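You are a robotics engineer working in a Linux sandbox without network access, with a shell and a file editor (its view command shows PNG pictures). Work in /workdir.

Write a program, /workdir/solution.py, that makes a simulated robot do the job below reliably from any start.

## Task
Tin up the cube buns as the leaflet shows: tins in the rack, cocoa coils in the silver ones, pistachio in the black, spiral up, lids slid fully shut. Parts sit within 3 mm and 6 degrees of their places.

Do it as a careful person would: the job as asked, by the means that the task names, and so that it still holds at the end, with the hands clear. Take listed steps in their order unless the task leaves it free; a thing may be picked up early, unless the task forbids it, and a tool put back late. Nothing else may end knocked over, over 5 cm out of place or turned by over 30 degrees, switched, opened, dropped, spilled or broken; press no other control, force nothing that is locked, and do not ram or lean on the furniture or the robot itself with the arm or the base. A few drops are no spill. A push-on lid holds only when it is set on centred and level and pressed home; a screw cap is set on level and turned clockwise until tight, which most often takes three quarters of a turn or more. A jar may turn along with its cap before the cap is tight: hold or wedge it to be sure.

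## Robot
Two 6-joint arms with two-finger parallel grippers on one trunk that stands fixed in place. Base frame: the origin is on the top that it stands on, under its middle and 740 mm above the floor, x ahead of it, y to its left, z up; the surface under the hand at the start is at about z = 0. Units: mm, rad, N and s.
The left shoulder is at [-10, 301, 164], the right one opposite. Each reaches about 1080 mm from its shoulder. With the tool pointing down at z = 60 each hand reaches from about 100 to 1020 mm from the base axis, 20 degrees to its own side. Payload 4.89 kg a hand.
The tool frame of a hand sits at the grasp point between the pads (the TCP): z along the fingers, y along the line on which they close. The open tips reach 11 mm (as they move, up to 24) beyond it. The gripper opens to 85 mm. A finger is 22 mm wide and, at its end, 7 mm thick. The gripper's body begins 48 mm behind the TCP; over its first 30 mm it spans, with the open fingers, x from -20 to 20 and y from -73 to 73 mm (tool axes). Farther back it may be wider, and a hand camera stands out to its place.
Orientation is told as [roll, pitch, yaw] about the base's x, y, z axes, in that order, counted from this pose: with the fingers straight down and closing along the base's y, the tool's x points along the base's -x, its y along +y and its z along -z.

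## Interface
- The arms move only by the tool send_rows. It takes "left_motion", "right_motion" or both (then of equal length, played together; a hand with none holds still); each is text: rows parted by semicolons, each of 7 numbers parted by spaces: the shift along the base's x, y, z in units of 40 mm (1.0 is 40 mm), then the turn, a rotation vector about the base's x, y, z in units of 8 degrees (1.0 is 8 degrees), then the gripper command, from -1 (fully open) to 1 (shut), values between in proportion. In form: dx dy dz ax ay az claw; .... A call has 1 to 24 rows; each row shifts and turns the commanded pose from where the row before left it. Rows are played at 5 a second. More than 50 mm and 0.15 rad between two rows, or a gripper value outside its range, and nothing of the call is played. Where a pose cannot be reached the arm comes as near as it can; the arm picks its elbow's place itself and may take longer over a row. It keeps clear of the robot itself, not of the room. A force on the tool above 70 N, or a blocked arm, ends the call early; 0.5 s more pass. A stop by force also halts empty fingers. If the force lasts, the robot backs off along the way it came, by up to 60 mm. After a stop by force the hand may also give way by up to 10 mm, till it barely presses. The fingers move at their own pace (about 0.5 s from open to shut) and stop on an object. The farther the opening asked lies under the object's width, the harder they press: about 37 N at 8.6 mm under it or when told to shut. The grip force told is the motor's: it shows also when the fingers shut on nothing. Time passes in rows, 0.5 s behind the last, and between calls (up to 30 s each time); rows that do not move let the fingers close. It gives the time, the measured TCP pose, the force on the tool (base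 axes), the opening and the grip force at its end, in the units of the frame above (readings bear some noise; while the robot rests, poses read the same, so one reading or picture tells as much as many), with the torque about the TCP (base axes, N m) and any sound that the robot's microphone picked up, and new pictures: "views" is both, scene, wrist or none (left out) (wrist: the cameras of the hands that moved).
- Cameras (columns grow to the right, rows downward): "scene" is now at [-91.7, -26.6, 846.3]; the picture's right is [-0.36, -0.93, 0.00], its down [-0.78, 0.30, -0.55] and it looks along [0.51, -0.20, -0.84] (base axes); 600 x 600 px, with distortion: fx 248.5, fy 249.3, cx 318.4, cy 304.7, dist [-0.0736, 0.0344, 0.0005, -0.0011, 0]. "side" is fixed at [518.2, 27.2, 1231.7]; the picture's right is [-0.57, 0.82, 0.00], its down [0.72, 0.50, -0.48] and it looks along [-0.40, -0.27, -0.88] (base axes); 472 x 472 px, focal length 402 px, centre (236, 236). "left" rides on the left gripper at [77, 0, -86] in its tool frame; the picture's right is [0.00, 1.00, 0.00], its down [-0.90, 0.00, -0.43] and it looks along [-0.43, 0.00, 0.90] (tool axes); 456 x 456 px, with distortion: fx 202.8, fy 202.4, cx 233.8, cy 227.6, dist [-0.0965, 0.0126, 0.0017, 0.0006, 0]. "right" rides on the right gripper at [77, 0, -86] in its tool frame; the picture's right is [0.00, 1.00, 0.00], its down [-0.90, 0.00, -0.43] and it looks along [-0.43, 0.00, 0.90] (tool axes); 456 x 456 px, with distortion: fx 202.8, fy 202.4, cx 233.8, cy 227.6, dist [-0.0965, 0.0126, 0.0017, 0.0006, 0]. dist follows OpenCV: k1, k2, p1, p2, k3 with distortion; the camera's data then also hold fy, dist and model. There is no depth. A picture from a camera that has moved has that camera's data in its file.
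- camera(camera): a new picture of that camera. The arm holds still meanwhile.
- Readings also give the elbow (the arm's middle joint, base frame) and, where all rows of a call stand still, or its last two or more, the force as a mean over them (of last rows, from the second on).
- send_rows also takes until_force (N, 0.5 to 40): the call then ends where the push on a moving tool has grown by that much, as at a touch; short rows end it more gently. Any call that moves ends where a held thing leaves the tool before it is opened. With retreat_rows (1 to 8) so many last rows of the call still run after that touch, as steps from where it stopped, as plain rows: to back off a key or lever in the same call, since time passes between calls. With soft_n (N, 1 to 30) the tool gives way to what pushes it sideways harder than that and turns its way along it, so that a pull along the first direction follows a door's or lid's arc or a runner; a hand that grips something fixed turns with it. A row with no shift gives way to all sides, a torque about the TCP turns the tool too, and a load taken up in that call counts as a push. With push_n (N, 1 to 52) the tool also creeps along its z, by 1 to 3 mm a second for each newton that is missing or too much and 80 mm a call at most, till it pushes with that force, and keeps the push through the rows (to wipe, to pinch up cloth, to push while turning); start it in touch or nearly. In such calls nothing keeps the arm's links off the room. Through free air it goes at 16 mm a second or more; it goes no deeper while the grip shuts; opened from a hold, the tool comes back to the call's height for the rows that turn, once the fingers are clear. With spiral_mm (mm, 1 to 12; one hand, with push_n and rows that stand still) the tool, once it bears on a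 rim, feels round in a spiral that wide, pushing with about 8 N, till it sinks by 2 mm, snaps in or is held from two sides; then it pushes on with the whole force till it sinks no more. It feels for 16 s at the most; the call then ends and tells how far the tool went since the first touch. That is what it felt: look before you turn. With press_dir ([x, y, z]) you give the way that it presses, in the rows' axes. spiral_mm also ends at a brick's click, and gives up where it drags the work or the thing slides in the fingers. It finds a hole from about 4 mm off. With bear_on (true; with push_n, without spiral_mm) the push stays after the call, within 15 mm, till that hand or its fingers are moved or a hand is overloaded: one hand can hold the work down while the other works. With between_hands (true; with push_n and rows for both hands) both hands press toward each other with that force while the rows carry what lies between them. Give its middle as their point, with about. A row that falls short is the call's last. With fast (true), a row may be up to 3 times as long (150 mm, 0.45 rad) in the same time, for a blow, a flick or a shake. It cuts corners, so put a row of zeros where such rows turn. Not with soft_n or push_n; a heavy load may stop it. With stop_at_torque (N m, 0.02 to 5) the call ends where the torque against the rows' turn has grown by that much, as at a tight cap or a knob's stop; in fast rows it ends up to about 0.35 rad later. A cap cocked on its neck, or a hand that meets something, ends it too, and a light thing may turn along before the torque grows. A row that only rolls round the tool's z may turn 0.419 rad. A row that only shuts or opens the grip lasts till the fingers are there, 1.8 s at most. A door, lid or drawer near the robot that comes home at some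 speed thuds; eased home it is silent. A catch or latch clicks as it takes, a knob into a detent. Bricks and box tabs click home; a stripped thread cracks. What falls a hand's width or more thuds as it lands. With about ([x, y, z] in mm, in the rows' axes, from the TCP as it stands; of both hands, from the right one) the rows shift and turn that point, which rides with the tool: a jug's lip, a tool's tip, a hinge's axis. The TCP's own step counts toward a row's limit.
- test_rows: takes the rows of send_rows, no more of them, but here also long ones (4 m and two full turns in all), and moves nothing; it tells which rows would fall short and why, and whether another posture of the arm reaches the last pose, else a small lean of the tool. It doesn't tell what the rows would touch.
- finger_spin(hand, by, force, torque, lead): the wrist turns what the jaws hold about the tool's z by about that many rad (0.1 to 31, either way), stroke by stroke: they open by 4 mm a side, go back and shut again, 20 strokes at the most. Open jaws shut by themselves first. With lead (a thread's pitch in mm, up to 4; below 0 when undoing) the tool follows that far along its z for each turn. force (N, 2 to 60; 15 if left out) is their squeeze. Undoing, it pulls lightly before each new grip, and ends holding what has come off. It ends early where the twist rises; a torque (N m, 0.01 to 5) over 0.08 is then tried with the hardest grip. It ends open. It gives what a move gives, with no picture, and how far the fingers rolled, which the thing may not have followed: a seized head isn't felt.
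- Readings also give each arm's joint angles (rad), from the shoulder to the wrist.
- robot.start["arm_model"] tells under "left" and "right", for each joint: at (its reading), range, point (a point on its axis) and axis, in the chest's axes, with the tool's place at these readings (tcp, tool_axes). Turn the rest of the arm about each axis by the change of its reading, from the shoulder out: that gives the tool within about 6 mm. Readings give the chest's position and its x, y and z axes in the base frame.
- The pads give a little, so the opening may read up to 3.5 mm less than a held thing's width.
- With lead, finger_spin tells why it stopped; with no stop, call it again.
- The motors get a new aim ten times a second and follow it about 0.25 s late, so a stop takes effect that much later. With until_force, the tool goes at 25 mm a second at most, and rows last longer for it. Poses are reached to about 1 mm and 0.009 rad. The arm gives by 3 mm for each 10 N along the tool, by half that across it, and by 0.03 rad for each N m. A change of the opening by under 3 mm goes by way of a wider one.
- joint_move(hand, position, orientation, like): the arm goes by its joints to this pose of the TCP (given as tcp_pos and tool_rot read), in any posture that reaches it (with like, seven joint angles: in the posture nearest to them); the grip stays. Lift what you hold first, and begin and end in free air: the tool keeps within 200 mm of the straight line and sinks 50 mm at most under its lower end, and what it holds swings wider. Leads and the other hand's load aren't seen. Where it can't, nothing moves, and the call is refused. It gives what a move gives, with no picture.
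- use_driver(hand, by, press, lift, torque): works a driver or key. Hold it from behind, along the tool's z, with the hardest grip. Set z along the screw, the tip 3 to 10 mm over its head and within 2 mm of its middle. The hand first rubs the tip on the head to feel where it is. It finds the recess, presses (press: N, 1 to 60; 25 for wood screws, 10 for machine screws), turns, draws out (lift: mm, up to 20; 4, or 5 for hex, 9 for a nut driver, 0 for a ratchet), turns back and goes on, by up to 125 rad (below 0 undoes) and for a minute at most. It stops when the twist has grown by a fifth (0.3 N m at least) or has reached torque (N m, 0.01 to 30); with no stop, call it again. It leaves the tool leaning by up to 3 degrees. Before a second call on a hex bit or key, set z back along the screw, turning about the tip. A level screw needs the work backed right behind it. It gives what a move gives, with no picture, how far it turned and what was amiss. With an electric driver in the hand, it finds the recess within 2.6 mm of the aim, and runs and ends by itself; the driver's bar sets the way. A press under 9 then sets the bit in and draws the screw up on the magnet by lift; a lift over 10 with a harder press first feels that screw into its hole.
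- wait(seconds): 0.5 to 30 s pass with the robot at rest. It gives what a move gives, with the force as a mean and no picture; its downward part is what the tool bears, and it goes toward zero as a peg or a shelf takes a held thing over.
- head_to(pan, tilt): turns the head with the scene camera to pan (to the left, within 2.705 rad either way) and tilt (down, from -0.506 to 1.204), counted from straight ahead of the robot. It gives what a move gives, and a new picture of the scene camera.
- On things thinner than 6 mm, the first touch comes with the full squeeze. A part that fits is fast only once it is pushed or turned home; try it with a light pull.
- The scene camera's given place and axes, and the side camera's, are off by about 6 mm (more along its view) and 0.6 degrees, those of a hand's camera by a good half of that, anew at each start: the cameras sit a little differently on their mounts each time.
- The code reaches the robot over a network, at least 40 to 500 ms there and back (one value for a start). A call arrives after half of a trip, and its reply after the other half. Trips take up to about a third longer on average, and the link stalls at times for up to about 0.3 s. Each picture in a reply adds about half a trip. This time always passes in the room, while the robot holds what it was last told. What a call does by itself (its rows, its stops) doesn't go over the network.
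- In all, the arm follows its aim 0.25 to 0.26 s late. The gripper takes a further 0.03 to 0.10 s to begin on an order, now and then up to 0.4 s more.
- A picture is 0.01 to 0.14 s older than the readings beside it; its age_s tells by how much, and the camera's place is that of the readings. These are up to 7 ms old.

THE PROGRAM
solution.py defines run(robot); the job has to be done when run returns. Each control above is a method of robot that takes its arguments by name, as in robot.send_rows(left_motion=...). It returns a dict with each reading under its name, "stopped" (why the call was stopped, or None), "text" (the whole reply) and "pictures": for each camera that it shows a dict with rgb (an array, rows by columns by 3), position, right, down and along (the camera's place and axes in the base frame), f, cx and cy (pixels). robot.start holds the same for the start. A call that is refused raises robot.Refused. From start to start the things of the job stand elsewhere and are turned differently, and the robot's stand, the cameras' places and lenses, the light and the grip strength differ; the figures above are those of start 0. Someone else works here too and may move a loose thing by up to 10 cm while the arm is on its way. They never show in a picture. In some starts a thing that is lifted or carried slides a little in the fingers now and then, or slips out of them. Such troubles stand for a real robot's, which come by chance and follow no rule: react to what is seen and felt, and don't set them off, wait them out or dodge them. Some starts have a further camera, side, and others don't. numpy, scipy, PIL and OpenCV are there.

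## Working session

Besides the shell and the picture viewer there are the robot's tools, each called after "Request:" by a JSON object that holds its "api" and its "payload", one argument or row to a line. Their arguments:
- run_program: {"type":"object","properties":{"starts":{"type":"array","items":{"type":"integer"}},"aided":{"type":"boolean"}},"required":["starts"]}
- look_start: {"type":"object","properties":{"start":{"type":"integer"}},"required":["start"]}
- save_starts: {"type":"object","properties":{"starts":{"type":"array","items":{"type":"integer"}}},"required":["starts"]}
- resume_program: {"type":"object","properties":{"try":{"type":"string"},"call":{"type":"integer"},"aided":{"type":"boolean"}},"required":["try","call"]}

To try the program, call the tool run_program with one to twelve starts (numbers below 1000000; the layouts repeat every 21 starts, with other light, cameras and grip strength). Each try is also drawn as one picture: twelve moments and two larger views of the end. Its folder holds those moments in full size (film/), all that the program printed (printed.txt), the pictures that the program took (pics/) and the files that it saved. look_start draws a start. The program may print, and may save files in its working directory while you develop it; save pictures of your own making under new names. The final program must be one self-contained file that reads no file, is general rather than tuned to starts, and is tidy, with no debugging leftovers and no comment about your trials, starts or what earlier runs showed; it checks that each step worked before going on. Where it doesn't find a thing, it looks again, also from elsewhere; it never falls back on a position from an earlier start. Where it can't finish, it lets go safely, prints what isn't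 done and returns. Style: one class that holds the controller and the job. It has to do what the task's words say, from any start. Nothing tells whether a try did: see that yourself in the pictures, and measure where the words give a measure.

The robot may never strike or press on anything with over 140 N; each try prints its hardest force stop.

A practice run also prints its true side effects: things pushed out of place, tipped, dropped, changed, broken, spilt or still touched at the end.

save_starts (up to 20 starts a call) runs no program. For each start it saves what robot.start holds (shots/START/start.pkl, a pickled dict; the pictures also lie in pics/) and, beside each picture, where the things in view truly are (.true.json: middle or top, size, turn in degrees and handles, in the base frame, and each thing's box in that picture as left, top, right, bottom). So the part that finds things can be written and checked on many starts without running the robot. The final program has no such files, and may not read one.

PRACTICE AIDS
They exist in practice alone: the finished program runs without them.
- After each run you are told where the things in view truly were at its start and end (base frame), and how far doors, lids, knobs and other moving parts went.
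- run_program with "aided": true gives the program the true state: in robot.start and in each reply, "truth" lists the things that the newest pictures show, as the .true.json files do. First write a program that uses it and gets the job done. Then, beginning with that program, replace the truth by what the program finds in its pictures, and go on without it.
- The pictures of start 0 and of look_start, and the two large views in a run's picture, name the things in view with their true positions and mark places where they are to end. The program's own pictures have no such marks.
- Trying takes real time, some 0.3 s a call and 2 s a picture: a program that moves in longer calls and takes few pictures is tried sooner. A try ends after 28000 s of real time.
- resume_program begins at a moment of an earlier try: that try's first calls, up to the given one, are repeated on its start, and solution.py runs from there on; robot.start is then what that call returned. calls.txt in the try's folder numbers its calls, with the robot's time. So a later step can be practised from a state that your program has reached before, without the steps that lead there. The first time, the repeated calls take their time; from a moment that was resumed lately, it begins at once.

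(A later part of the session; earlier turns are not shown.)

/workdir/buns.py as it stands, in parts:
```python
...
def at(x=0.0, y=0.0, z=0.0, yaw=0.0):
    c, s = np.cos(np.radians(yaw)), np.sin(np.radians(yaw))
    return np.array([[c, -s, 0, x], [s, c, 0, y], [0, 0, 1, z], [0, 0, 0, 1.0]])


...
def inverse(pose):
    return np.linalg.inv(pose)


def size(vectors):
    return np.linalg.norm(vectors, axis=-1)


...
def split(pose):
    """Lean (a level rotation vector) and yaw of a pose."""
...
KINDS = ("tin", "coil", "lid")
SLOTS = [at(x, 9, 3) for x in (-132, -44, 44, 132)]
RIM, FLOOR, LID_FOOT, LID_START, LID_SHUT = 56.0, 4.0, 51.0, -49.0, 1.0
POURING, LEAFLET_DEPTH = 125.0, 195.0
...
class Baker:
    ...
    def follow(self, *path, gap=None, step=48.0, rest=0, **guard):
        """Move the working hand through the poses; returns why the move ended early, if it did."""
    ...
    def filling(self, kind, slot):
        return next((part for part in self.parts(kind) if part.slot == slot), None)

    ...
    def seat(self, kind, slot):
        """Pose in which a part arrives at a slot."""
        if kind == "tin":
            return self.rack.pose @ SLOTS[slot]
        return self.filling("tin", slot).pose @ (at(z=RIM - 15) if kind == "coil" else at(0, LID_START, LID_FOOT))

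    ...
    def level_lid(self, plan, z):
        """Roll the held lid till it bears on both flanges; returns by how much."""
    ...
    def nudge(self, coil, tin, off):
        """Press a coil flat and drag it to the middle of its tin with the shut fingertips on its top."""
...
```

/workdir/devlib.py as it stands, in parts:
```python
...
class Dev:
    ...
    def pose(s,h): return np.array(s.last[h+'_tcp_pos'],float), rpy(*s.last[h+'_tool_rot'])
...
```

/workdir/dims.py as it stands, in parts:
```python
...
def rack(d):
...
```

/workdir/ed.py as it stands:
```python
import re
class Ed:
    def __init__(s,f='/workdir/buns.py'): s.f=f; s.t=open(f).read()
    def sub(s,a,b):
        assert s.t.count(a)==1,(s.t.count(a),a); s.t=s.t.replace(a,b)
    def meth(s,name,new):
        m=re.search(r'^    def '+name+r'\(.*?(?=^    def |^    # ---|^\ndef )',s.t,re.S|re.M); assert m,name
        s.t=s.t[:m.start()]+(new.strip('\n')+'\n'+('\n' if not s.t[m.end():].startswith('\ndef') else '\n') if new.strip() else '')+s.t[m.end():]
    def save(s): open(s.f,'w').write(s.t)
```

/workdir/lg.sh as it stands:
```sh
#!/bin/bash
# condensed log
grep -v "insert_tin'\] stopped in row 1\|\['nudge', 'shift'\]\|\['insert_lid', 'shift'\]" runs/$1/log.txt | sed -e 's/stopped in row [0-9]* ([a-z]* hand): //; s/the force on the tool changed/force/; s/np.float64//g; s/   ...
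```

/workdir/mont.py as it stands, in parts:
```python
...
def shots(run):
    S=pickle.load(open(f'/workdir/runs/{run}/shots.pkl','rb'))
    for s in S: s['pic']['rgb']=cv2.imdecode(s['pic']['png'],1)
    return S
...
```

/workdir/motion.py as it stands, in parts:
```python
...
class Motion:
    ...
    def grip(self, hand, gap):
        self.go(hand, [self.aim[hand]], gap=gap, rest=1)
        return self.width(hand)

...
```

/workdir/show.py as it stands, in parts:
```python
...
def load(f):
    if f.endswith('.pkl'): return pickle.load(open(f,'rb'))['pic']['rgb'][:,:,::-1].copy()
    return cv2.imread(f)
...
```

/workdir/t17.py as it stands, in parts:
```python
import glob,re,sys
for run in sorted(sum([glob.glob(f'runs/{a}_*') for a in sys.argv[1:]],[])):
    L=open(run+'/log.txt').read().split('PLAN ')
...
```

View /workdir/check040.png

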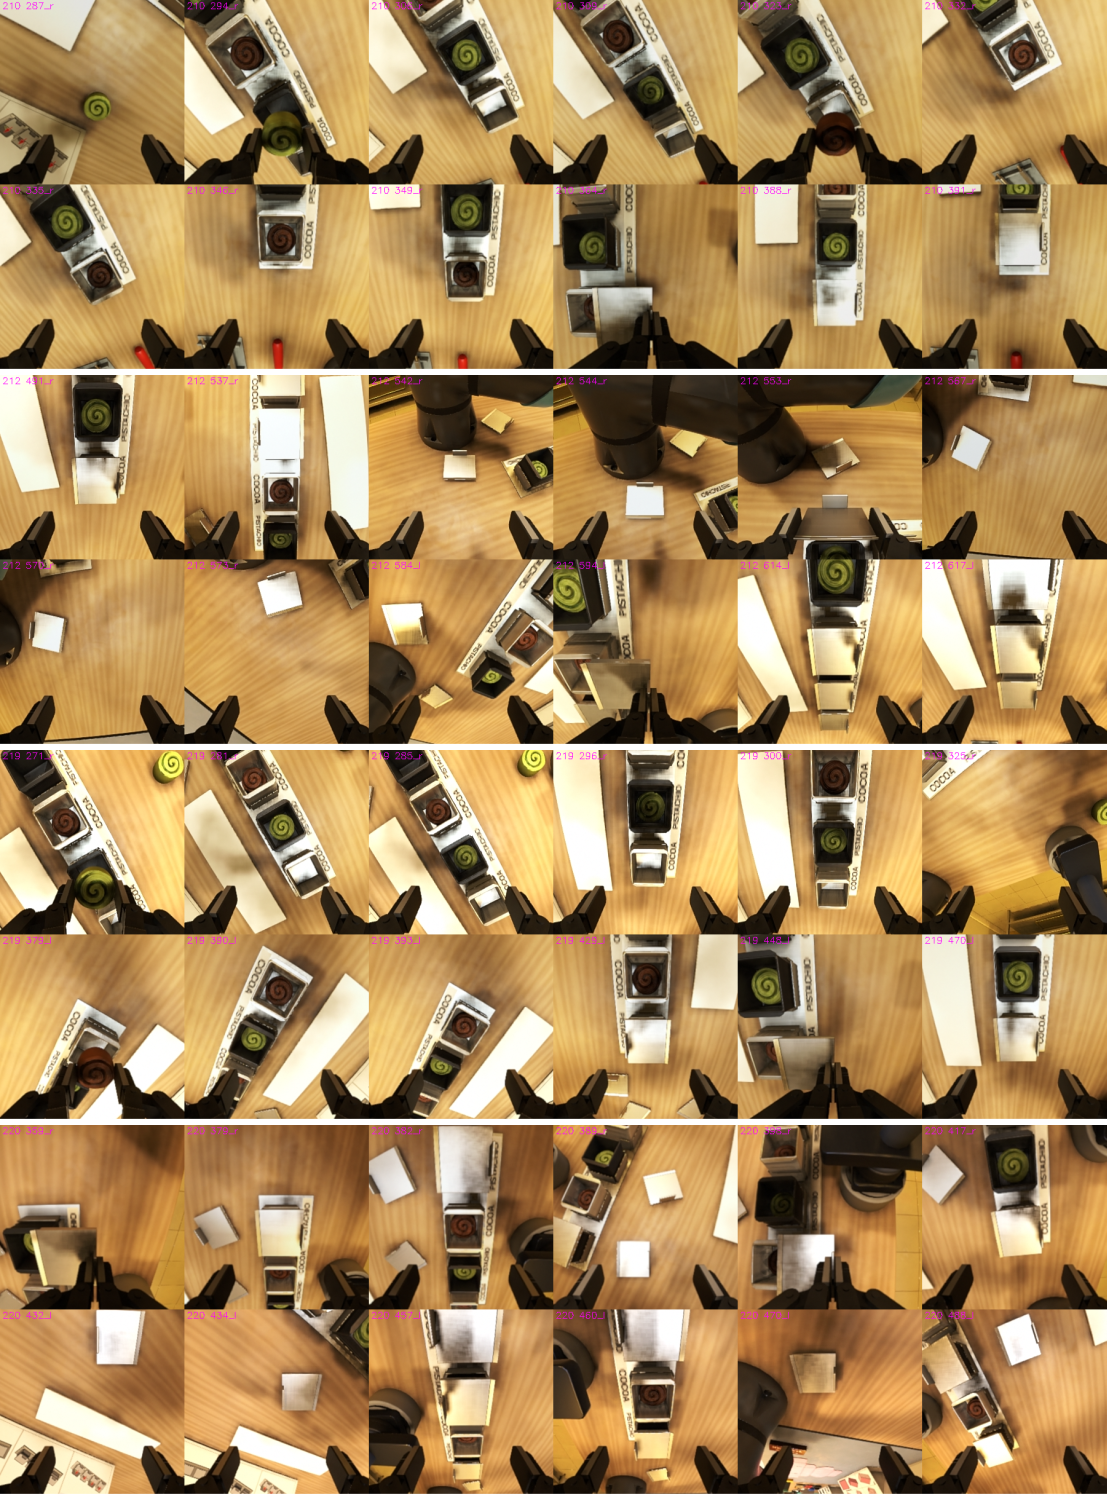

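Request:
{"api": "run_program", "payload": {
  "starts": [221,222,223,224,225,226,227,228,229,230]
}}

```text
start 221: the program ran to its end; ended at 878 s after 691 calls; force stops 0; side effects: none; picture: runs/041_start221/film.png
truly, at the start (base frame, mm): tin rack middle [255.0, 50.0, 15.0], turned -89.0 degrees; cube tin middle [72.0, 287.0, 28.0], turned -112.0 degrees; cocoa dough coil middle [349.0, -304.0, 14.0], turned 97.0 degrees; sliding lid middle [186.0, -359.0, 13.0], turned 125.0 degrees; cube tin middle [184.0, 477.0, 28.0], turned 125.0 degrees; pistachio dough coil middle [422.0, 106.0, 22.0], turned -42.0 degrees; sliding lid middle [114.0, -97.0, 13.0], turned 136.0 degrees; cube tin middle [330.0, 332.0, 28.0], turned -27.0 degrees; cocoa dough coil middle [108.0, 38.0, 14.0], turned 104.0 degrees; sliding lid middle [59.0, -204.0, 13.0], turned 22.0 degrees; cube tin middle [139.0, 165.0, 28.0], turned -26.0 degrees; pistachio dough coil middle [438.0, -150.0, 14.0], turned 74.0 degrees; sliding lid middle [254.0, -210.0, 13.0], turned -101.0 degrees; leaflet middle [610.0, 6.0, 133.0], turned -86.0 degrees; pastry board middle [398.0, 62.0, 4.0], turned -96.0 degrees
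truly, at the end (base frame, mm): tin rack middle [255.0, 50.0, 15.0], turned -89.0 degrees; cube tin middle [265.0, 7.0, 31.0], turned -89.0 degrees; cocoa dough coil middle [264.0, 183.0, 21.0], turned 97.0 degrees; sliding lid middle [264.0, 182.0, 67.0], turned -89.0 degrees; cube tin middle [266.0, -81.0, 31.0], turned 91.0 degrees; pistachio dough coil middle [267.0, -81.0, 21.0], turned -71.0 degrees; sliding lid middle [266.0, 93.0, 67.0], turned -89.0 degrees; cube tin middle [264.0, 182.0, 31.0], turned 91.0 degrees; cocoa dough coil middle [265.0, 8.0, 21.0], turned 176.0 degrees; sliding lid middle [266.0, 7.0, 67.0], turned -89.0 degrees; cube tin middle [264.0, 94.0, 31.0], turned -89.0 degrees; pistachio dough coil middle [265.0, 94.0, 21.0], turned 42.0 degrees; sliding lid middle [267.0, -81.0, 67.0], turned -90.0 degrees; pastry board middle [398.0, 62.0, 4.0], turned -96.0 degrees; leaflet middle [610.0, 6.0, 133.0], turned -86.0 degrees; drying board middle [406.0, 565.0, 10.0], turned -90.0 degrees
Trouble with a tin: the tin does not go into its pocket
Trouble with a coil: the fingers did not close on the part
Trouble with a lid: the lid does not slide on
All four buns are tinned up.

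start 222: the program ran to its end; ended at 678 s after 510 calls; force stops 0; side effects: none; picture: runs/041_start222/film.png
truly, at the start (base frame, mm): tin rack middle [248.0, -138.0, 15.0], turned -90.0 degrees; cube tin middle [242.0, 118.0, 28.0], turned 14.0 degrees; cocoa dough coil middle [375.0, -159.0, 22.0], turned 71.0 degrees; sliding lid middle [253.0, -554.0, 13.0], turned 12.0 degrees; cube tin middle [487.0, 122.0, 28.0], turned 8.0 degrees; pistachio dough coil middle [261.0, -447.0, 14.0], turned 79.0 degrees; sliding lid middle [33.0, -258.0, 13.0], turned 1.0 degrees; cube tin middle [181.0, 220.0, 28.0], turned -60.0 degrees; cocoa dough coil middle [392.0, -337.0, 22.0], turned -105.0 degrees; sliding lid middle [137.0, -257.0, 13.0], turned 8.0 degrees; cube tin middle [377.0, 122.0, 28.0], turned -84.0 degrees; pistachio dough coil middle [426.0, 25.0, 14.0], turned -107.0 degrees; sliding lid middle [90.0, -154.0, 13.0], turned 127.0 degrees; leaflet middle [603.0, -182.0, 133.0], turned -82.0 degrees; pastry board middle [391.0, -232.0, 4.0], turned -83.0 degrees; drying board middle [406.0, 365.0, 10.0], turned -90.0 degrees
truly, at the end (base frame, mm): tin rack middle [249.0, -138.0, 15.0], turned -90.0 degrees; cube tin middle [258.0, -7.0, 31.0], turned 90.0 degrees; cocoa dough coil middle [258.0, -183.0, 21.0], turned 99.0 degrees; sliding lid middle [259.0, -7.0, 67.0], turned -90.0 degrees; cube tin middle [258.0, -95.0, 31.0], turned 90.0 degrees; pistachio dough coil middle [259.0, -271.0, 21.0], turned 139.0 degrees; sliding lid middle [260.0, -270.0, 67.0], turned -90.0 degrees; cube tin middle [259.0, -182.0, 31.0], turned -90.0 degrees; cocoa dough coil middle [258.0, -9.0, 21.0], turned -39.0 degrees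; sliding lid middle [260.0, -183.0, 67.0], turned -90.0 degrees; cube tin middle [259.0, -270.0, 31.0], turned -90.0 degrees; pistachio dough coil middle [259.0, -95.0, 21.0], turned -78.0 degrees; sliding lid middle [259.0, -95.0, 67.0], turned -90.0 degrees; pastry board middle [391.0, -232.0, 4.0], turned -83.0 degrees; leaflet middle [603.0, -182.0, 133.0], turned -82.0 degrees
Trouble with a lid: the fingers did not close on the part
All four buns are tinned up.

start 223: the program ran to its end; ended at 550 s after 528 calls; force stops 0; side effects: none; picture: runs/041_start223/film.png
truly, at the start (base frame, mm): tin rack middle [252.0, 50.0, 15.0], turned -90.0 degrees; cube tin middle [101.0, 96.0, 28.0], turned -80.0 degrees; cocoa dough coil middle [371.0, -13.0, 22.0], turned -67.0 degrees; sliding lid middle [142.0, -206.0, 13.0], turned -28.0 degrees; cube tin middle [139.0, 223.0, 28.0], turned -105.0 degrees; pistachio dough coil middle [404.0, -161.0, 18.0], turned 59.0 degrees; sliding lid middle [439.0, -283.0, 13.0], turned -17.0 degrees; cube tin middle [468.0, 416.0, 28.0], turned -2.0 degrees; cocoa dough coil middle [421.0, 239.0, 14.0], turned -38.0 degrees; sliding lid middle [256.0, -420.0, 13.0], turned 167.0 degrees; cube tin middle [247.0, 376.0, 28.0], turned -143.0 degrees; pistachio dough coil middle [413.0, 333.0, 14.0], turned 96.0 degrees; sliding lid middle [257.0, -221.0, 13.0], turned -24.0 degrees; pastry board middle [407.0, 5.0, 4.0], turned -81.0 degrees; leaflet middle [588.0, 122.0, 133.0], turned -90.0 degrees; brownie pack middle [146.0, -685.0, 9.0], turned -4.0 degrees
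truly, at the end (base frame, mm): tin rack middle [253.0, 50.0, 15.0], turned -90.0 degrees; cube tin middle [263.0, 183.0, 31.0], turned -90.0 degrees; cocoa dough coil middle [263.0, 184.0, 21.0], turned -92.0 degrees; sliding lid middle [264.0, 93.0, 67.0], turned -90.0 degrees; cube tin middle [263.0, 94.0, 31.0], turned -90.0 degrees; pistachio dough coil middle [263.0, 95.0, 21.0], turned 65.0 degrees; sliding lid middle [264.0, -82.0, 67.0], turned -90.0 degrees; cube tin middle [263.0, 7.0, 31.0], turned -90.0 degrees; cocoa dough coil middle [263.0, 7.0, 21.0], turned -93.0 degrees; sliding lid middle [264.0, 184.0, 67.0], turned -90.0 degrees; cube tin middle [263.0, -82.0, 31.0], turned -90.0 degrees; pistachio dough coil middle [264.0, -81.0, 21.0], turned 38.0 degrees; sliding lid middle [264.0, 7.0, 67.0], turned -90.0 degrees; docker handle middle [264.0, 576.0, 12.0], turned -87.0 degrees; pastry board middle [407.0, 5.0, 4.0], turned -81.0 degrees; drying board middle [406.0, 565.0, 10.0], turned -90.0 degrees
Trouble with a tin: the fingers did not close on the part
All four buns are tinned up.

start 224: the program ran to its end; ended at 741 s after 537 calls; force stops 0; side effects: none; picture: runs/041_start224/film.png
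truly, at the start (base frame, mm): tin rack middle [212.0, -91.0, 15.0], turned -90.0 degrees; cube tin middle [40.0, 99.0, 28.0], turned -160.0 degrees; cocoa dough coil middle [162.0, 199.0, 14.0], turned 150.0 degrees; sliding lid middle [334.0, -329.0, 13.0], turned 112.0 degrees; cube tin middle [66.0, 273.0, 28.0], turned -125.0 degrees; pistachio dough coil middle [-1.0, -245.0, 14.0], turned -125.0 degrees; sliding lid middle [216.0, -390.0, 13.0], turned -91.0 degrees; cube tin middle [369.0, 269.0, 28.0], turned -153.0 degrees; cocoa dough coil middle [306.0, 34.0, 22.0], turned -23.0 degrees; sliding lid middle [97.0, -189.0, 13.0], turned 154.0 degrees; cube tin middle [94.0, -75.0, 28.0], turned 85.0 degrees; pistachio dough coil middle [400.0, -94.0, 14.0], turned -16.0 degrees; sliding lid middle [325.0, -510.0, 13.0], turned -98.0 degrees; leaflet middle [542.0, -159.0, 133.0], turned -90.0 degrees; pastry board middle [326.0, -100.0, 4.0], turned -90.0 degrees
truly, at the end (base frame, mm): tin rack middle [213.0, -91.0, 15.0], turned -90.0 degrees; cube tin middle [223.0, -135.0, 31.0], turned -90.0 degrees; cocoa dough coil middle [222.0, -136.0, 21.0], turned 150.0 degrees; sliding lid middle [224.0, -46.0, 67.0], turned -90.0 degrees; cube tin middle [222.0, -222.0, 31.0], turned 90.0 degrees; pistachio dough coil middle [222.0, -223.0, 21.0], turned -155.0 degrees; sliding lid middle [223.0, -223.0, 67.0], turned -90.0 degrees; cube tin middle [224.0, 41.0, 31.0], turned -90.0 degrees; cocoa dough coil middle [224.0, 40.0, 21.0], turned 35.0 degrees; sliding lid middle [225.0, 41.0, 67.0], turned -90.0 degrees; cube tin middle [223.0, -47.0, 31.0], turned 90.0 degrees; pistachio dough coil middle [224.0, -46.0, 21.0], turned 12.0 degrees; sliding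 lid middle [224.0, -135.0, 67.0], turned -90.0 degrees; pastry board middle [326.0, -100.0, 4.0], turned -90.0 degrees; leaflet middle [542.0, -159.0, 133.0], turned -90.0 degrees
Trouble with a tin: the held thing left the tool
All four buns are tinned up.

start 225: the program ran to its end; ended at 728 s after 685 calls; force stops 0; side effects: none; picture: runs/041_start225/film.png
truly, at the start (base frame, mm): tin rack middle [252.0, 50.0, 15.0], turned -90.0 degrees; cube tin middle [60.0, 270.0, 28.0], turned 169.0 degrees; cocoa dough coil middle [349.0, -79.0, 22.0], turned -9.0 degrees; sliding lid middle [226.0, -195.0, 13.0], turned -12.0 degrees; cube tin middle [205.0, 361.0, 28.0], turned 50.0 degrees; pistachio dough coil middle [445.0, 0.0, 18.0], turned -152.0 degrees; sliding lid middle [224.0, -312.0, 13.0], turned 6.0 degrees; cube tin middle [358.0, 407.0, 28.0], turned -3.0 degrees; cocoa dough coil middle [414.0, 201.0, 19.0], turned 162.0 degrees; sliding lid middle [369.0, -293.0, 13.0], turned 116.0 degrees; cube tin middle [426.0, 294.0, 28.0], turned -37.0 degrees; pistachio dough coil middle [329.0, 279.0, 14.0], turned -146.0 degrees; sliding lid middle [421.0, -170.0, 13.0], turned -24.0 degrees; leaflet middle [609.0, 40.0, 133.0], turned -95.0 degrees; pastry board middle [393.0, 43.0, 4.0], turned -97.0 degrees; brownie pack middle [146.0, -685.0, 9.0], turned -4.0 degrees
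truly, at the end (base frame, mm): tin rack middle [252.0, 50.0, 15.0], turned -90.0 degrees; cube tin middle [262.0, 6.0, 31.0], turned -90.0 degrees; cocoa dough coil middle [262.0, 6.0, 21.0], turned 45.0 degrees; sliding lid middle [263.0, 6.0, 67.0], turned -90.0 degrees; cube tin middle [262.0, -82.0, 31.0], turned 90.0 degrees; pistachio dough coil middle [262.0, 94.0, 21.0], turned -126.0 degrees; sliding lid middle [263.0, 95.0, 67.0], turned -90.0 degrees; cube tin middle [262.0, 181.0, 31.0], turned 90.0 degrees; cocoa dough coil middle [262.0, 181.0, 21.0], turned 167.0 degrees; sliding lid middle [263.0, 181.0, 67.0], turned -90.0 degrees; cube tin middle [262.0, 94.0, 31.0], turned -90.0 degrees; pistachio dough coil middle [263.0, -83.0, 21.0], turned -148.0 degrees; sliding lid middle [263.0, -82.0, 67.0], turned -90.0 degrees; pastry board middle [393.0, 43.0, 4.0], turned -97.0 degrees; leaflet middle [609.0, 40.0, 133.0], turned -95.0 degrees
Trouble with a tin: the held thing left the tool
Trouble with a coil: the held thing left the tool
All four buns are tinned up.

start 226: the program ran to its end; ended at 706 s after 602 calls; force stops 0; side effects: none; picture: runs/041_start226/film.png
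truly, at the start (base frame, mm): tin rack middle [266.0, 43.0, 15.0], turned -88.0 degrees; cube tin middle [224.0, 304.0, 28.0], turned 147.0 degrees; cocoa dough coil middle [475.0, -36.0, 14.0], turned 21.0 degrees; sliding lid middle [212.0, -286.0, 13.0], turned 29.0 degrees; cube tin middle [452.0, 278.0, 28.0], turned 140.0 degrees; pistachio dough coil middle [440.0, -225.0, 14.0], turned -10.0 degrees; sliding lid middle [306.0, -412.0, 13.0], turned -101.0 degrees; cube tin middle [230.0, 420.0, 28.0], turned -166.0 degrees; cocoa dough coil middle [131.0, -18.0, 14.0], turned 158.0 degrees; sliding lid middle [529.0, -203.0, 13.0], turned 107.0 degrees; cube tin middle [361.0, 304.0, 28.0], turned -93.0 degrees; pistachio dough coil middle [131.0, 116.0, 14.0], turned -78.0 degrees; sliding lid middle [353.0, -244.0, 13.0], turned -105.0 degrees; pastry board middle [376.0, 50.0, 4.0], turned -90.0 degrees; leaflet middle [631.0, 92.0, 133.0], turned -90.0 degrees
truly, at the end (base frame, mm): tin rack middle [267.0, 43.0, 15.0], turned -89.0 degrees; cube tin middle [278.0, -1.0, 31.0], turned 91.0 degrees; cocoa dough coil middle [273.0, 175.0, 21.0], turned 49.0 degrees; sliding lid middle [281.0, -87.0, 67.0], turned -89.0 degrees; cube tin middle [276.0, 88.0, 31.0], turned 91.0 degrees; pistachio dough coil middle [276.0, 87.0, 21.0], turned 49.0 degrees; sliding lid middle [279.0, -2.0, 67.0], turned -89.0 degrees; cube tin middle [274.0, 175.0, 31.0], turned 91.0 degrees; cocoa dough coil middle [277.0, -2.0, 21.0], turned 74.0 degrees; sliding lid middle [277.0, 87.0, 67.0], turned -89.0 degrees; cube tin middle [280.0, -88.0, 31.0], turned -89.0 degrees; pistachio dough coil middle [279.0, -89.0, 21.0], turned -78.0 degrees; sliding lid middle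 [275.0, 175.0, 67.0], turned -89.0 degrees; pastry board middle [376.0, 50.0, 4.0], turned -90.0 degrees; leaflet middle [631.0, 92.0, 133.0], turned -90.0 degrees
Trouble with a tin: the part has slipped
Trouble with a tin: the held thing left the tool
Trouble with a lid: the held thing left the tool
All four buns are tinned up.

start 227: the program ran to its end; ended at 689 s after 518 calls; force stops 0; side effects: none; picture: runs/041_start227/film.png
truly, at the start (base frame, mm): tin rack middle [268.0, 22.0, 15.0], turned -90.0 degrees; cube tin middle [121.0, 286.0, 28.0], turned -129.0 degrees; cocoa dough coil middle [138.0, 139.0, 14.0], turned 106.0 degrees; sliding lid middle [82.0, -281.0, 13.0], turned 170.0 degrees; cube tin middle [309.0, 431.0, 28.0], turned -91.0 degrees; pistachio dough coil middle [424.0, -92.0, 22.0], turned -80.0 degrees; sliding lid middle [498.0, -367.0, 13.0], turned -107.0 degrees; cube tin middle [264.0, 336.0, 28.0], turned -44.0 degrees; cocoa dough coil middle [455.0, 187.0, 22.0], turned -127.0 degrees; sliding lid middle [389.0, -340.0, 13.0], turned -66.0 degrees; cube tin middle [514.0, 295.0, 28.0], turned -153.0 degrees; pistachio dough coil middle [468.0, 102.0, 18.0], turned -50.0 degrees; sliding lid middle [239.0, -237.0, 13.0], turned -19.0 degrees; leaflet middle [616.0, -43.0, 133.0], turned -90.0 degrees; pastry board middle [406.0, 46.0, 4.0], turned -96.0 degrees
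truly, at the end (base frame, mm): tin rack middle [268.0, 22.0, 15.0], turned -90.0 degrees; cube tin middle [278.0, -22.0, 31.0], turned -90.0 degrees; cocoa dough coil middle [277.0, -23.0, 21.0], turned 105.0 degrees; sliding lid middle [278.0, -22.0, 67.0], turned -90.0 degrees; cube tin middle [278.0, -110.0, 31.0], turned -90.0 degrees; pistachio dough coil middle [277.0, 65.0, 21.0], turned -51.0 degrees; sliding lid middle [279.0, 65.0, 67.0], turned -90.0 degrees; cube tin middle [278.0, 155.0, 31.0], turned -90.0 degrees; cocoa dough coil middle [278.0, 154.0, 21.0], turned -132.0 degrees; sliding lid middle [279.0, 155.0, 67.0], turned -90.0 degrees; cube tin middle [278.0, 66.0, 31.0], turned -90.0 degrees; pistachio dough coil middle [278.0, -110.0, 21.0], turned 8.0 degrees; sliding lid middle [279.0, -110.0, 67.0], turned -90.0 degrees; pastry board middle [406.0, 46.0, 4.0], turned -96.0 degrees; leaflet middle [616.0, -43.0, 133.0], turned -90.0 degrees
All four buns are tinned up.

start 228: the program ran to its end; ended at 609 s after 502 calls; force stops 0; side effects: none; picture: runs/041_start228/film.png
truly, at the start (base frame, mm): tin rack middle [244.0, 130.0, 15.0], turned -91.0 degrees; cube tin middle [69.0, 115.0, 28.0], turned -96.0 degrees; cocoa dough coil middle [425.0, 225.0, 19.0], turned 152.0 degrees; sliding lid middle [185.0, -129.0, 13.0], turned 25.0 degrees; cube tin middle [309.0, 404.0, 28.0], turned 170.0 degrees; pistachio dough coil middle [444.0, -259.0, 14.0], turned 75.0 degrees; sliding lid middle [123.0, -258.0, 13.0], turned -110.0 degrees; cube tin middle [205.0, 452.0, 28.0], turned -51.0 degrees; cocoa dough coil middle [344.0, 156.0, 22.0], turned -18.0 degrees; sliding lid middle [238.0, -261.0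, 13.0], turned -105.0 degrees; cube tin middle [501.0, 318.0, 28.0], turned 93.0 degrees; pistachio dough coil middle [420.0, 336.0, 14.0], turned 90.0 degrees; sliding lid middle [436.0, -92.0, 13.0], turned 23.0 degrees; leaflet middle [601.0, 55.0, 133.0], turned -89.0 degrees; pastry board middle [378.0, 119.0, 4.0], turned -88.0 degrees
truly, at the end (base frame, mm): tin rack middle [244.0, 130.0, 15.0], turned -91.0 degrees; cube tin middle [253.0, 86.0, 31.0], turned -91.0 degrees; cocoa dough coil middle [253.0, 87.0, 21.0], turned -167.0 degrees; sliding lid middle [254.0, 87.0, 67.0], turned -92.0 degrees; cube tin middle [255.0, 173.0, 31.0], turned -91.0 degrees; pistachio dough coil middle [250.0, -2.0, 21.0], turned 141.0 degrees; sliding lid middle [258.0, 262.0, 67.0], turned -91.0 degrees; cube tin middle [257.0, 263.0, 31.0], turned -91.0 degrees; cocoa dough coil middle [257.0, 262.0, 21.0], turned 47.0 degrees; sliding lid middle [256.0, 173.0, 67.0], turned -91.0 degrees; cube tin middle [251.0, -2.0, 31.0], turned 89.0 degrees; pistachio dough coil middle [255.0, 174.0, 21.0], turned 89.0 degrees; sliding lid middle [252.0, -2.0, 67.0], turned -91.0 degrees; docker handle middle [264.0, 626.0, 12.0], turned -87.0 degrees; pastry board middle [378.0, 119.0, 4.0], turned -88.0 degrees; drying board middle [406.0, 615.0, 10.0], turned -90.0 degrees
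All four buns are tinned up.

start 229: the program ran to its end; ended at 688 s after 584 calls; force stops 0; side effects: none; picture: runs/041_start229/film.png
truly, at the start (base frame, mm): tin rack middle [252.0, -50.0, 15.0], turned -90.0 degrees; cube tin middle [447.0, 145.0, 28.0], turned 42.0 degrees; cocoa dough coil middle [99.0, 11.0, 14.0], turned -138.0 degrees; sliding lid middle [121.0, -102.0, 13.0], turned 65.0 degrees; cube tin middle [273.0, 237.0, 28.0], turned 74.0 degrees; pistachio dough coil middle [469.0, -240.0, 19.0], turned -63.0 degrees; sliding lid middle [308.0, -303.0, 13.0], turned -76.0 degrees; cube tin middle [291.0, 329.0, 28.0], turned -79.0 degrees; cocoa dough coil middle [155.0, 107.0, 14.0], turned -175.0 degrees; sliding lid middle [453.0, -388.0, 13.0], turned -156.0 degrees; cube tin middle [39.0, 135.0, 28.0], turned -54.0 degrees; pistachio dough coil middle [439.0, 271.0, 14.0], turned 115.0 degrees; sliding lid middle [190.0, -317.0, 13.0], turned -19.0 degrees; pastry board middle [411.0, -89.0, 4.0], turned -81.0 degrees; leaflet middle [624.0, -95.0, 133.0], turned -92.0 degrees; brownie pack middle [146.0, -785.0, 9.0], turned -4.0 degrees
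truly, at the end (base frame, mm): tin rack middle [252.0, -50.0, 15.0], turned -90.0 degrees; cube tin middle [262.0, 83.0, 31.0], turned 90.0 degrees; cocoa dough coil middle [262.0, -93.0, 21.0], turned -80.0 degrees; sliding lid middle [263.0, -94.0, 67.0], turned -90.0 degrees; cube tin middle [262.0, -6.0, 31.0], turned 90.0 degrees; pistachio dough coil middle [261.0, -182.0, 21.0], turned 5.0 degrees; sliding lid middle [263.0, -7.0, 67.0], turned -90.0 degrees; cube tin middle [262.0, -93.0, 31.0], turned -90.0 degrees; cocoa dough coil middle [262.0, 82.0, 21.0], turned -111.0 degrees; sliding lid middle [263.0, 83.0, 67.0], turned -90.0 degrees; cube tin middle [262.0, -181.0, 31.0], turned -90.0 degrees; pistachio dough coil middle [263.0, -7.0, 21.0], turned 117.0 degrees; sliding lid middle [263.0, -181.0, 67.0], turned -90.0 degrees; pastry board middle [411.0, -89.0, 4.0], turned -81.0 degrees; leaflet middle [624.0, -95.0, 133.0], turned -92.0 degrees
Trouble with a lid: the lid does not slide on
Trouble with a lid: stopped in row 2 (right hand): the force on the tool changed by as much as was asked; the commanded pose now lies on the row's line, as far along as the tool got
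All four buns are tinned up.

start 230: the program ran to its end; ended at 544 s after 491 calls; force stops 0; side effects: none; picture: runs/041_start230/film.png
truly, at the start (base frame, mm): tin rack middle [252.0, -150.0, 15.0], turned -90.0 degrees; cube tin middle [327.0, 95.0, 28.0], turned -5.0 degrees; cocoa dough coil middle [407.0, -100.0, 22.0], turned -121.0 degrees; sliding lid middle [328.0, -455.0, 13.0], turned 4.0 degrees; cube tin middle [320.0, 205.0, 28.0], turned -131.0 degrees; pistachio dough coil middle [441.0, -213.0, 22.0], turned -11.0 degrees; sliding lid middle [320.0, -566.0, 13.0], turned -72.0 degrees; cube tin middle [531.0, 111.0, 28.0], turned 27.0 degrees; cocoa dough coil middle [432.0, 43.0, 14.0], turned 132.0 degrees; sliding lid middle [103.0, -202.0, 13.0], turned -160.0 degrees; cube tin middle [81.0, 164.0, 28.0], turned 81.0 degrees; pistachio dough coil middle [97.0, -78.0, 14.0], turned -4.0 degrees; sliding lid middle [182.0, -613.0, 13.0], turned 112.0 degrees; leaflet middle [609.0, -197.0, 133.0], turned -85.0 degrees; pastry board middle [420.0, -167.0, 4.0], turned -90.0 degrees
truly, at the end (base frame, mm): tin rack middle [252.0, -150.0, 15.0], turned -90.0 degrees; cube tin middle [262.0, -193.0, 31.0], turned 90.0 degrees; cocoa dough coil middle [261.0, -18.0, 21.0], turned -84.0 degrees; sliding lid middle [263.0, -280.0, 67.0], turned -90.0 degrees; cube tin middle [262.0, -106.0, 31.0], turned -90.0 degrees; pistachio dough coil middle [263.0, -105.0, 21.0], turned 50.0 degrees; sliding lid middle [263.0, -193.0, 67.0], turned -90.0 degrees; cube tin middle [262.0, -18.0, 31.0], turned 90.0 degrees; cocoa dough coil middle [262.0, -194.0, 21.0], turned 157.0 degrees; sliding lid middle [263.0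, -106.0, 67.0], turned -90.0 degrees; cube tin middle [263.0, -281.0, 31.0], turned 90.0 degrees; pistachio dough coil middle [263.0, -281.0, 21.0], turned 179.0 degrees; sliding lid middle [263.0, -18.0, 67.0], turned -90.0 degrees; pastry board middle [420.0, -167.0, 4.0], turned -90.0 degrees; leaflet middle [609.0, -197.0, 133.0], turned -85.0 degrees
All four buns are tinned up.
```

View /workdir/runs/041_start222/film.png

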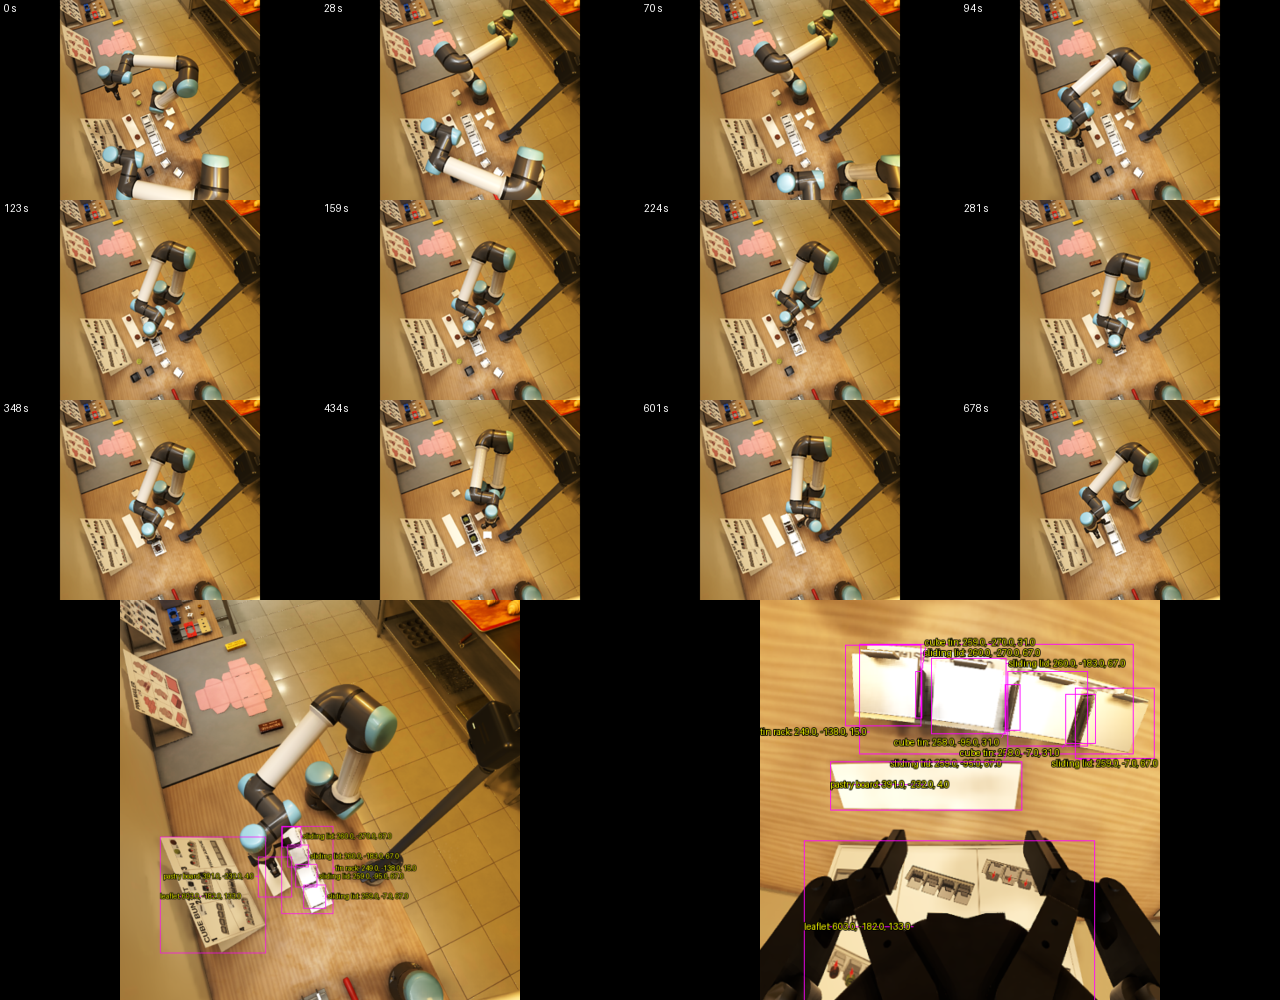

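```bash
cd /workdir; ls runs/041_start222 runs/039_start183; ls start0/pics; python - <<'E'
import json,glob
f=sorted(glob.glob('/workdir/shots/0/pics/*scene*.true.json'))[0]; j=json.load(open(f))
T=j if isinstance(j,list) else j.get('things',j)
print(type(j), list(j)[:6] if isinstance(j,dict) else '')
print({k for t in T for k in t}); print(T[0]); print(T[2]); print(T[3])
E
```

```text
runs/039_start183:
calls.txt
film
film.png
log.txt
pics
printed.txt
shots.pkl
solution.py

runs/041_start222:
calls.txt
film
film.png
pics
printed.txt
solution.py
000_left.json
000_left.png
000_right.json
000_right.png
000_scene.json
000_scene.png
000_side.json
000_side.png
<class 'dict'> ['time_s', 'things']
{'name', 'size', 'foot_top_z', 'yaw', 'centre', 'box', 'tilt'}
{'name': 'tin rack', 'centre': [260.0, -34.0, 15.0], 'size': [360.0, 94.0, 29.0], 'yaw': -89.0, 'tilt': 0, 'foot_top_z': [0.0, 29.0], 'box': [230, 327, 336, 387]}
{'name': 'cocoa dough coil', 'centre': [292.0, -258.0, 14.0], 'size': [43.0, 43.0, 28.0], 'yaw': -11.0, 'tilt': 0, 'foot_top_z': [0.0, 28.0], 'box': [332, 320, 344, 333]}
{'name': 'sliding lid', 'centre': [115.0, -301.0, 13.0], 'size': [70.0, 63.0, 25.0], 'yaw': -171.0, 'tilt': 0, 'foot_top_z': [0.0, 25.0], 'box': [356, 354, 383, 380]}
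```

```bash
cd /workdir; cat > t67.py <<'E'
import sys,glob,pickle,numpy as np
from buns import *
np.set_printoptions(suppress=True,precision=1,linewidth=170)
C=[];Ld=[];TC=[];TL=[]
for run in sorted(sum((glob.glob(f'runs/{a}_*') for a in sys.argv[1:]),[])):
    try: f=open(run+'/shots.pkl','rb')
    except OSError: continue
    S=[]
    while 1:
        try: S.append(pickle.load(f))
        except Exception: break
    T=S[-1]['things']; rack=[t for t in T if t['kind']=='rack'][0]['pose']
    g=lambda k,i:next((t['pose'] for t in T if t['kind']==k and t['slot']==i),None)
    def true(name,p,z):
        for s in S[::-1]:
            for t in s['truth']:
                if name in t['name'] and size(np.subtract(t['centre'][:2],p[:2,3]))<6 and abs(t['centre'][2]-z)<2: return np.array(t['centre'][:2])
    for i in range(4):
        slot=rack@SLOTS[i]; tin,coil,lid=(g(k,i) for k in KINDS); t=(inverse(slot)@tin)[:2,3]; c=(coil-tin)[:2,3]@slot[:2,:2]
        C.append((*c,c[0]+t[0],c[1]+1.2))
        if lid is not None: Ld.append((inverse(slot)@lid)[:2,3])
        r,tt,tc,tl=true('rack',rack,15),true('cube tin',slot,31),true('coil',slot,21),true('lid',slot,67)
        loc=lambda p:(p-r)@rack[:2,:2]-SLOTS[i][:2,3]
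        if tl is not None: TL.append((*loc(tl),*loc(tt)))
C,Ld,TL=map(np.array,(C,Ld,TL))
def rep(n,A): print(n,len(A),'mean',A.mean(0),'sd',A.std(0),'largest',np.sort(size(A))[-8:])
rep('coil-tin (fit)',C[:,:2]); rep('coil-slot (fit)',C[:,2:]); rep('lid-slot (fit)',Ld); rep('lid-slot (true, rounded)',TL[:,:2]); rep('tin-slot (true, rounded)',TL[:,2:])
E
python t67.py 039 032
```

```text
coil-tin (fit) 80 mean [0.1 0.1] sd [0.6 0.6] largest [1.4 1.4 1.4 1.5 1.5 1.6 1.6 1.6]
coil-slot (fit) 80 mean [0.2 1.3] sd [1.  0.6] largest [2.5 2.5 2.5 2.6 2.7 2.7 2.8 3.1]
lid-slot (fit) 60 mean [0.1 1.6] sd [1.  0.1] largest [2.3 2.3 2.3 2.4 2.4 2.5 2.6 3.1]
lid-slot (true, rounded) 80 mean [-0.2  1.8] sd [1.1 0.7] largest [3.2 3.3 3.3 3.4 3.5 3.7 3.9 4.1]
tin-slot (true, rounded) 80 mean [-0.1  0.8] sd [0.7 0.7] largest [1.9 1.9 1.9 2.  2.2 2.5 2.8 3.1]
```

```bash
cd /workdir; python - <<'E'
import re,glob,collections
for pat in (('runs/02[3-79]_*','runs/03[0-2]_*'),('runs/039_*',)):
    C=collections.Counter()
    for run in sorted(sum(map(glob.glob,pat),[])):
        t=open(run+'/log.txt').read()
        for blk in t.split('PLAN ')[1:]:
            m=re.match(r'lid .*-> (\d) (\w+) lean (\d+)/\d+ w 70',blk)
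            if m and 'hold q' in blk:
                bad='genexpr' in blk or 'does not slide' in blk; C[int(round(int(m[3])/15)*15),bad]+=1
                if int(run.split('start')[1])%21==19: print('  layout19',run,m[0],bad)
    print(sorted(C.items()))
E
./lg.sh 039_start187 150 | sed 's/force by as much as[^[]*//' | tail -9 | cut -c1-140
```

```text
  layout19 runs/025_start103 lid (190.3,-317.8,0.0 y-19 t0) -> 3 right lean 30/30 w 70 False
[((0, False), 3), ((15, False), 7), ((15, True), 2), ((30, False), 22), ((30, True), 4), ((45, False), 11), ((45, True), 1)]
  layout19 runs/039_start187 lid (189.9,-318.2,0.0 y-19 t0) -> 3 right lean 30/30 w 70 True
[((30, False), 2), ((30, True), 1), ((45, False), 5)]
667 #101 SEEK lid [ 195. -311.1 25.7]
679 #105 discover lid ['(190.4,-316.6,0.0 y-19 t0) sNone q0.97 l0.7 ERR[-0.6 -0.6 -0.3] tilt0'] 
679 #105 truth [([191.0, -316.0, 13.0], 0)]
697 #105 PLAN lid (190.4,-316.6,0.0 y-19 t0) -> 3 left lean 30/30 w 3 cost 122 
704 #107 inspect 0.94 0.79 (190.7,-316.7,0.0 y-20 t0) [ 0.4 -0.1 0. ] ERR[-0.3 -0.7 -0.3] tilt0
721 #108 hold q0.79 [ 0. -0.2 -0.6] [-0.1 -0. -0.1] w 2.7 rack q0.73 [-0. 0.] ERR[-0.8 -1.2 0.7] tilt0 tin ERR[ 0.5 -0. 0. ] tilt0
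725 #108 stop ['lay_lid', 'shift'] force [ 183. -189.3 88.8] F [0.2 0.4 0.7] w 2.7 []
743 #110 verify lid True q0.82 [-0.6 1.7 51. ] [ 0. 0. -0.3] rack q0.98 [-1. -0.7] ERR[-0.4 -1. -0.3] tilt0
745 #110 END 
```

```bash
cd /workdir; python - <<'E'
from ed import Ed
e=Ed()
e.sub('POURING, LEAFLET_DEPTH = 125.0, 195.0','POCKET_PLAY, POURING, LEAFLET_DEPTH = 1.2, 125.0, 195.0')
e.sub('''    def plans(self, part, grips, goals, known):''','''    def off_centre(self, slot):
        """How far aside and ahead of its pocket's middle a tin ends, once its lid has pushed it to the far wall."""
        aside = (inverse(self.seat("tin", slot)) @ self.filling("tin", slot).pose)[0, 3]
        return np.clip(aside, -POCKET_PLAY, POCKET_PLAY), POCKET_PLAY

    def plans(self, part, grips, goals, known):''')
e.sub('(at(z=RIM - 15) if kind == "coil" else at(0, LID_START, LID_FOOT))','(at(0, -0.4, RIM - 15) if kind == "coil" else at(0, LID_START, LID_FOOT))')
e.meth('aim_at','''
    def aim_at(self, plan, y=0.0, z=0.0, x=0.0):
        """Tool pose that brings the held part to its seat, or this far from it."""
        return self.seat(plan.part.kind, plan.slot) @ at(x, y, z, plan.spin) @ inverse(plan.held)
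''')
e.meth('slide_lid','''
    def slide_lid(self, plan, z):
        """Slide the held lid to its stop, easing it up where it drags on the flanges; returns whether it got there."""
        if self.follow(self.aim_at(plan, 22, z + 0.3), step=4, until_force=6):
            return False
        x = -0.8 * self.off_centre(plan.slot)[0]
        for ease in (0.5, 1.2, 1.9):
            if not self.follow(self.aim_at(plan, 44, z + ease, x), step=4, until_force=6):
                self.follow(self.aim_at(plan, 52.5, z + ease, x), step=1.5, until_force=9)
                return True
        return False
''')
e.sub('if abs(z) < 5 and self.level_lid(plan, z) >= 1:','if abs(z) < 5 and plan.grip.width < 10 and self.level_lid(plan, z) >= 1:')
e.sub('"""Roll the held lid till it bears on both flanges; returns by how much."""','"""Roll a lid that is held by its tab till it bears on both flanges; returns by how much."""')
e.sub('''            off = (coil.pose - tin.pose)[:2, 3]
''','''            off, tin_off = (coil.pose - tin.pose)[:2, 3], tin.pose[:2, :2] @ self.off_centre(slot)
''')
e.sub('if coil.slot is not None and size(off) < max(1.7, 1 + 0.2 * attempt):','if coil.slot is not None and max(size(off), size(off + tin_off) - 0.6) < max(1.7, 1.2 + 0.2 * attempt):')
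e.sub('self.nudge(coil, tin, off)','self.nudge(coil, tin, off + 0.35 * tin_off)')
e.save()
E
awk 'length>130' buns.py | wc -l; grep -n "def verify" -A16 buns.py | grep "part.pose, part.slot"; printf "import sys; sys.path.insert(0,'/workdir')\nfrom dev import run\n" > solution.py; python -c "import dev"
```

```text
0
1303-            part.pose, part.slot = seat @ at(x, y, 0, turn[2]), slot
```

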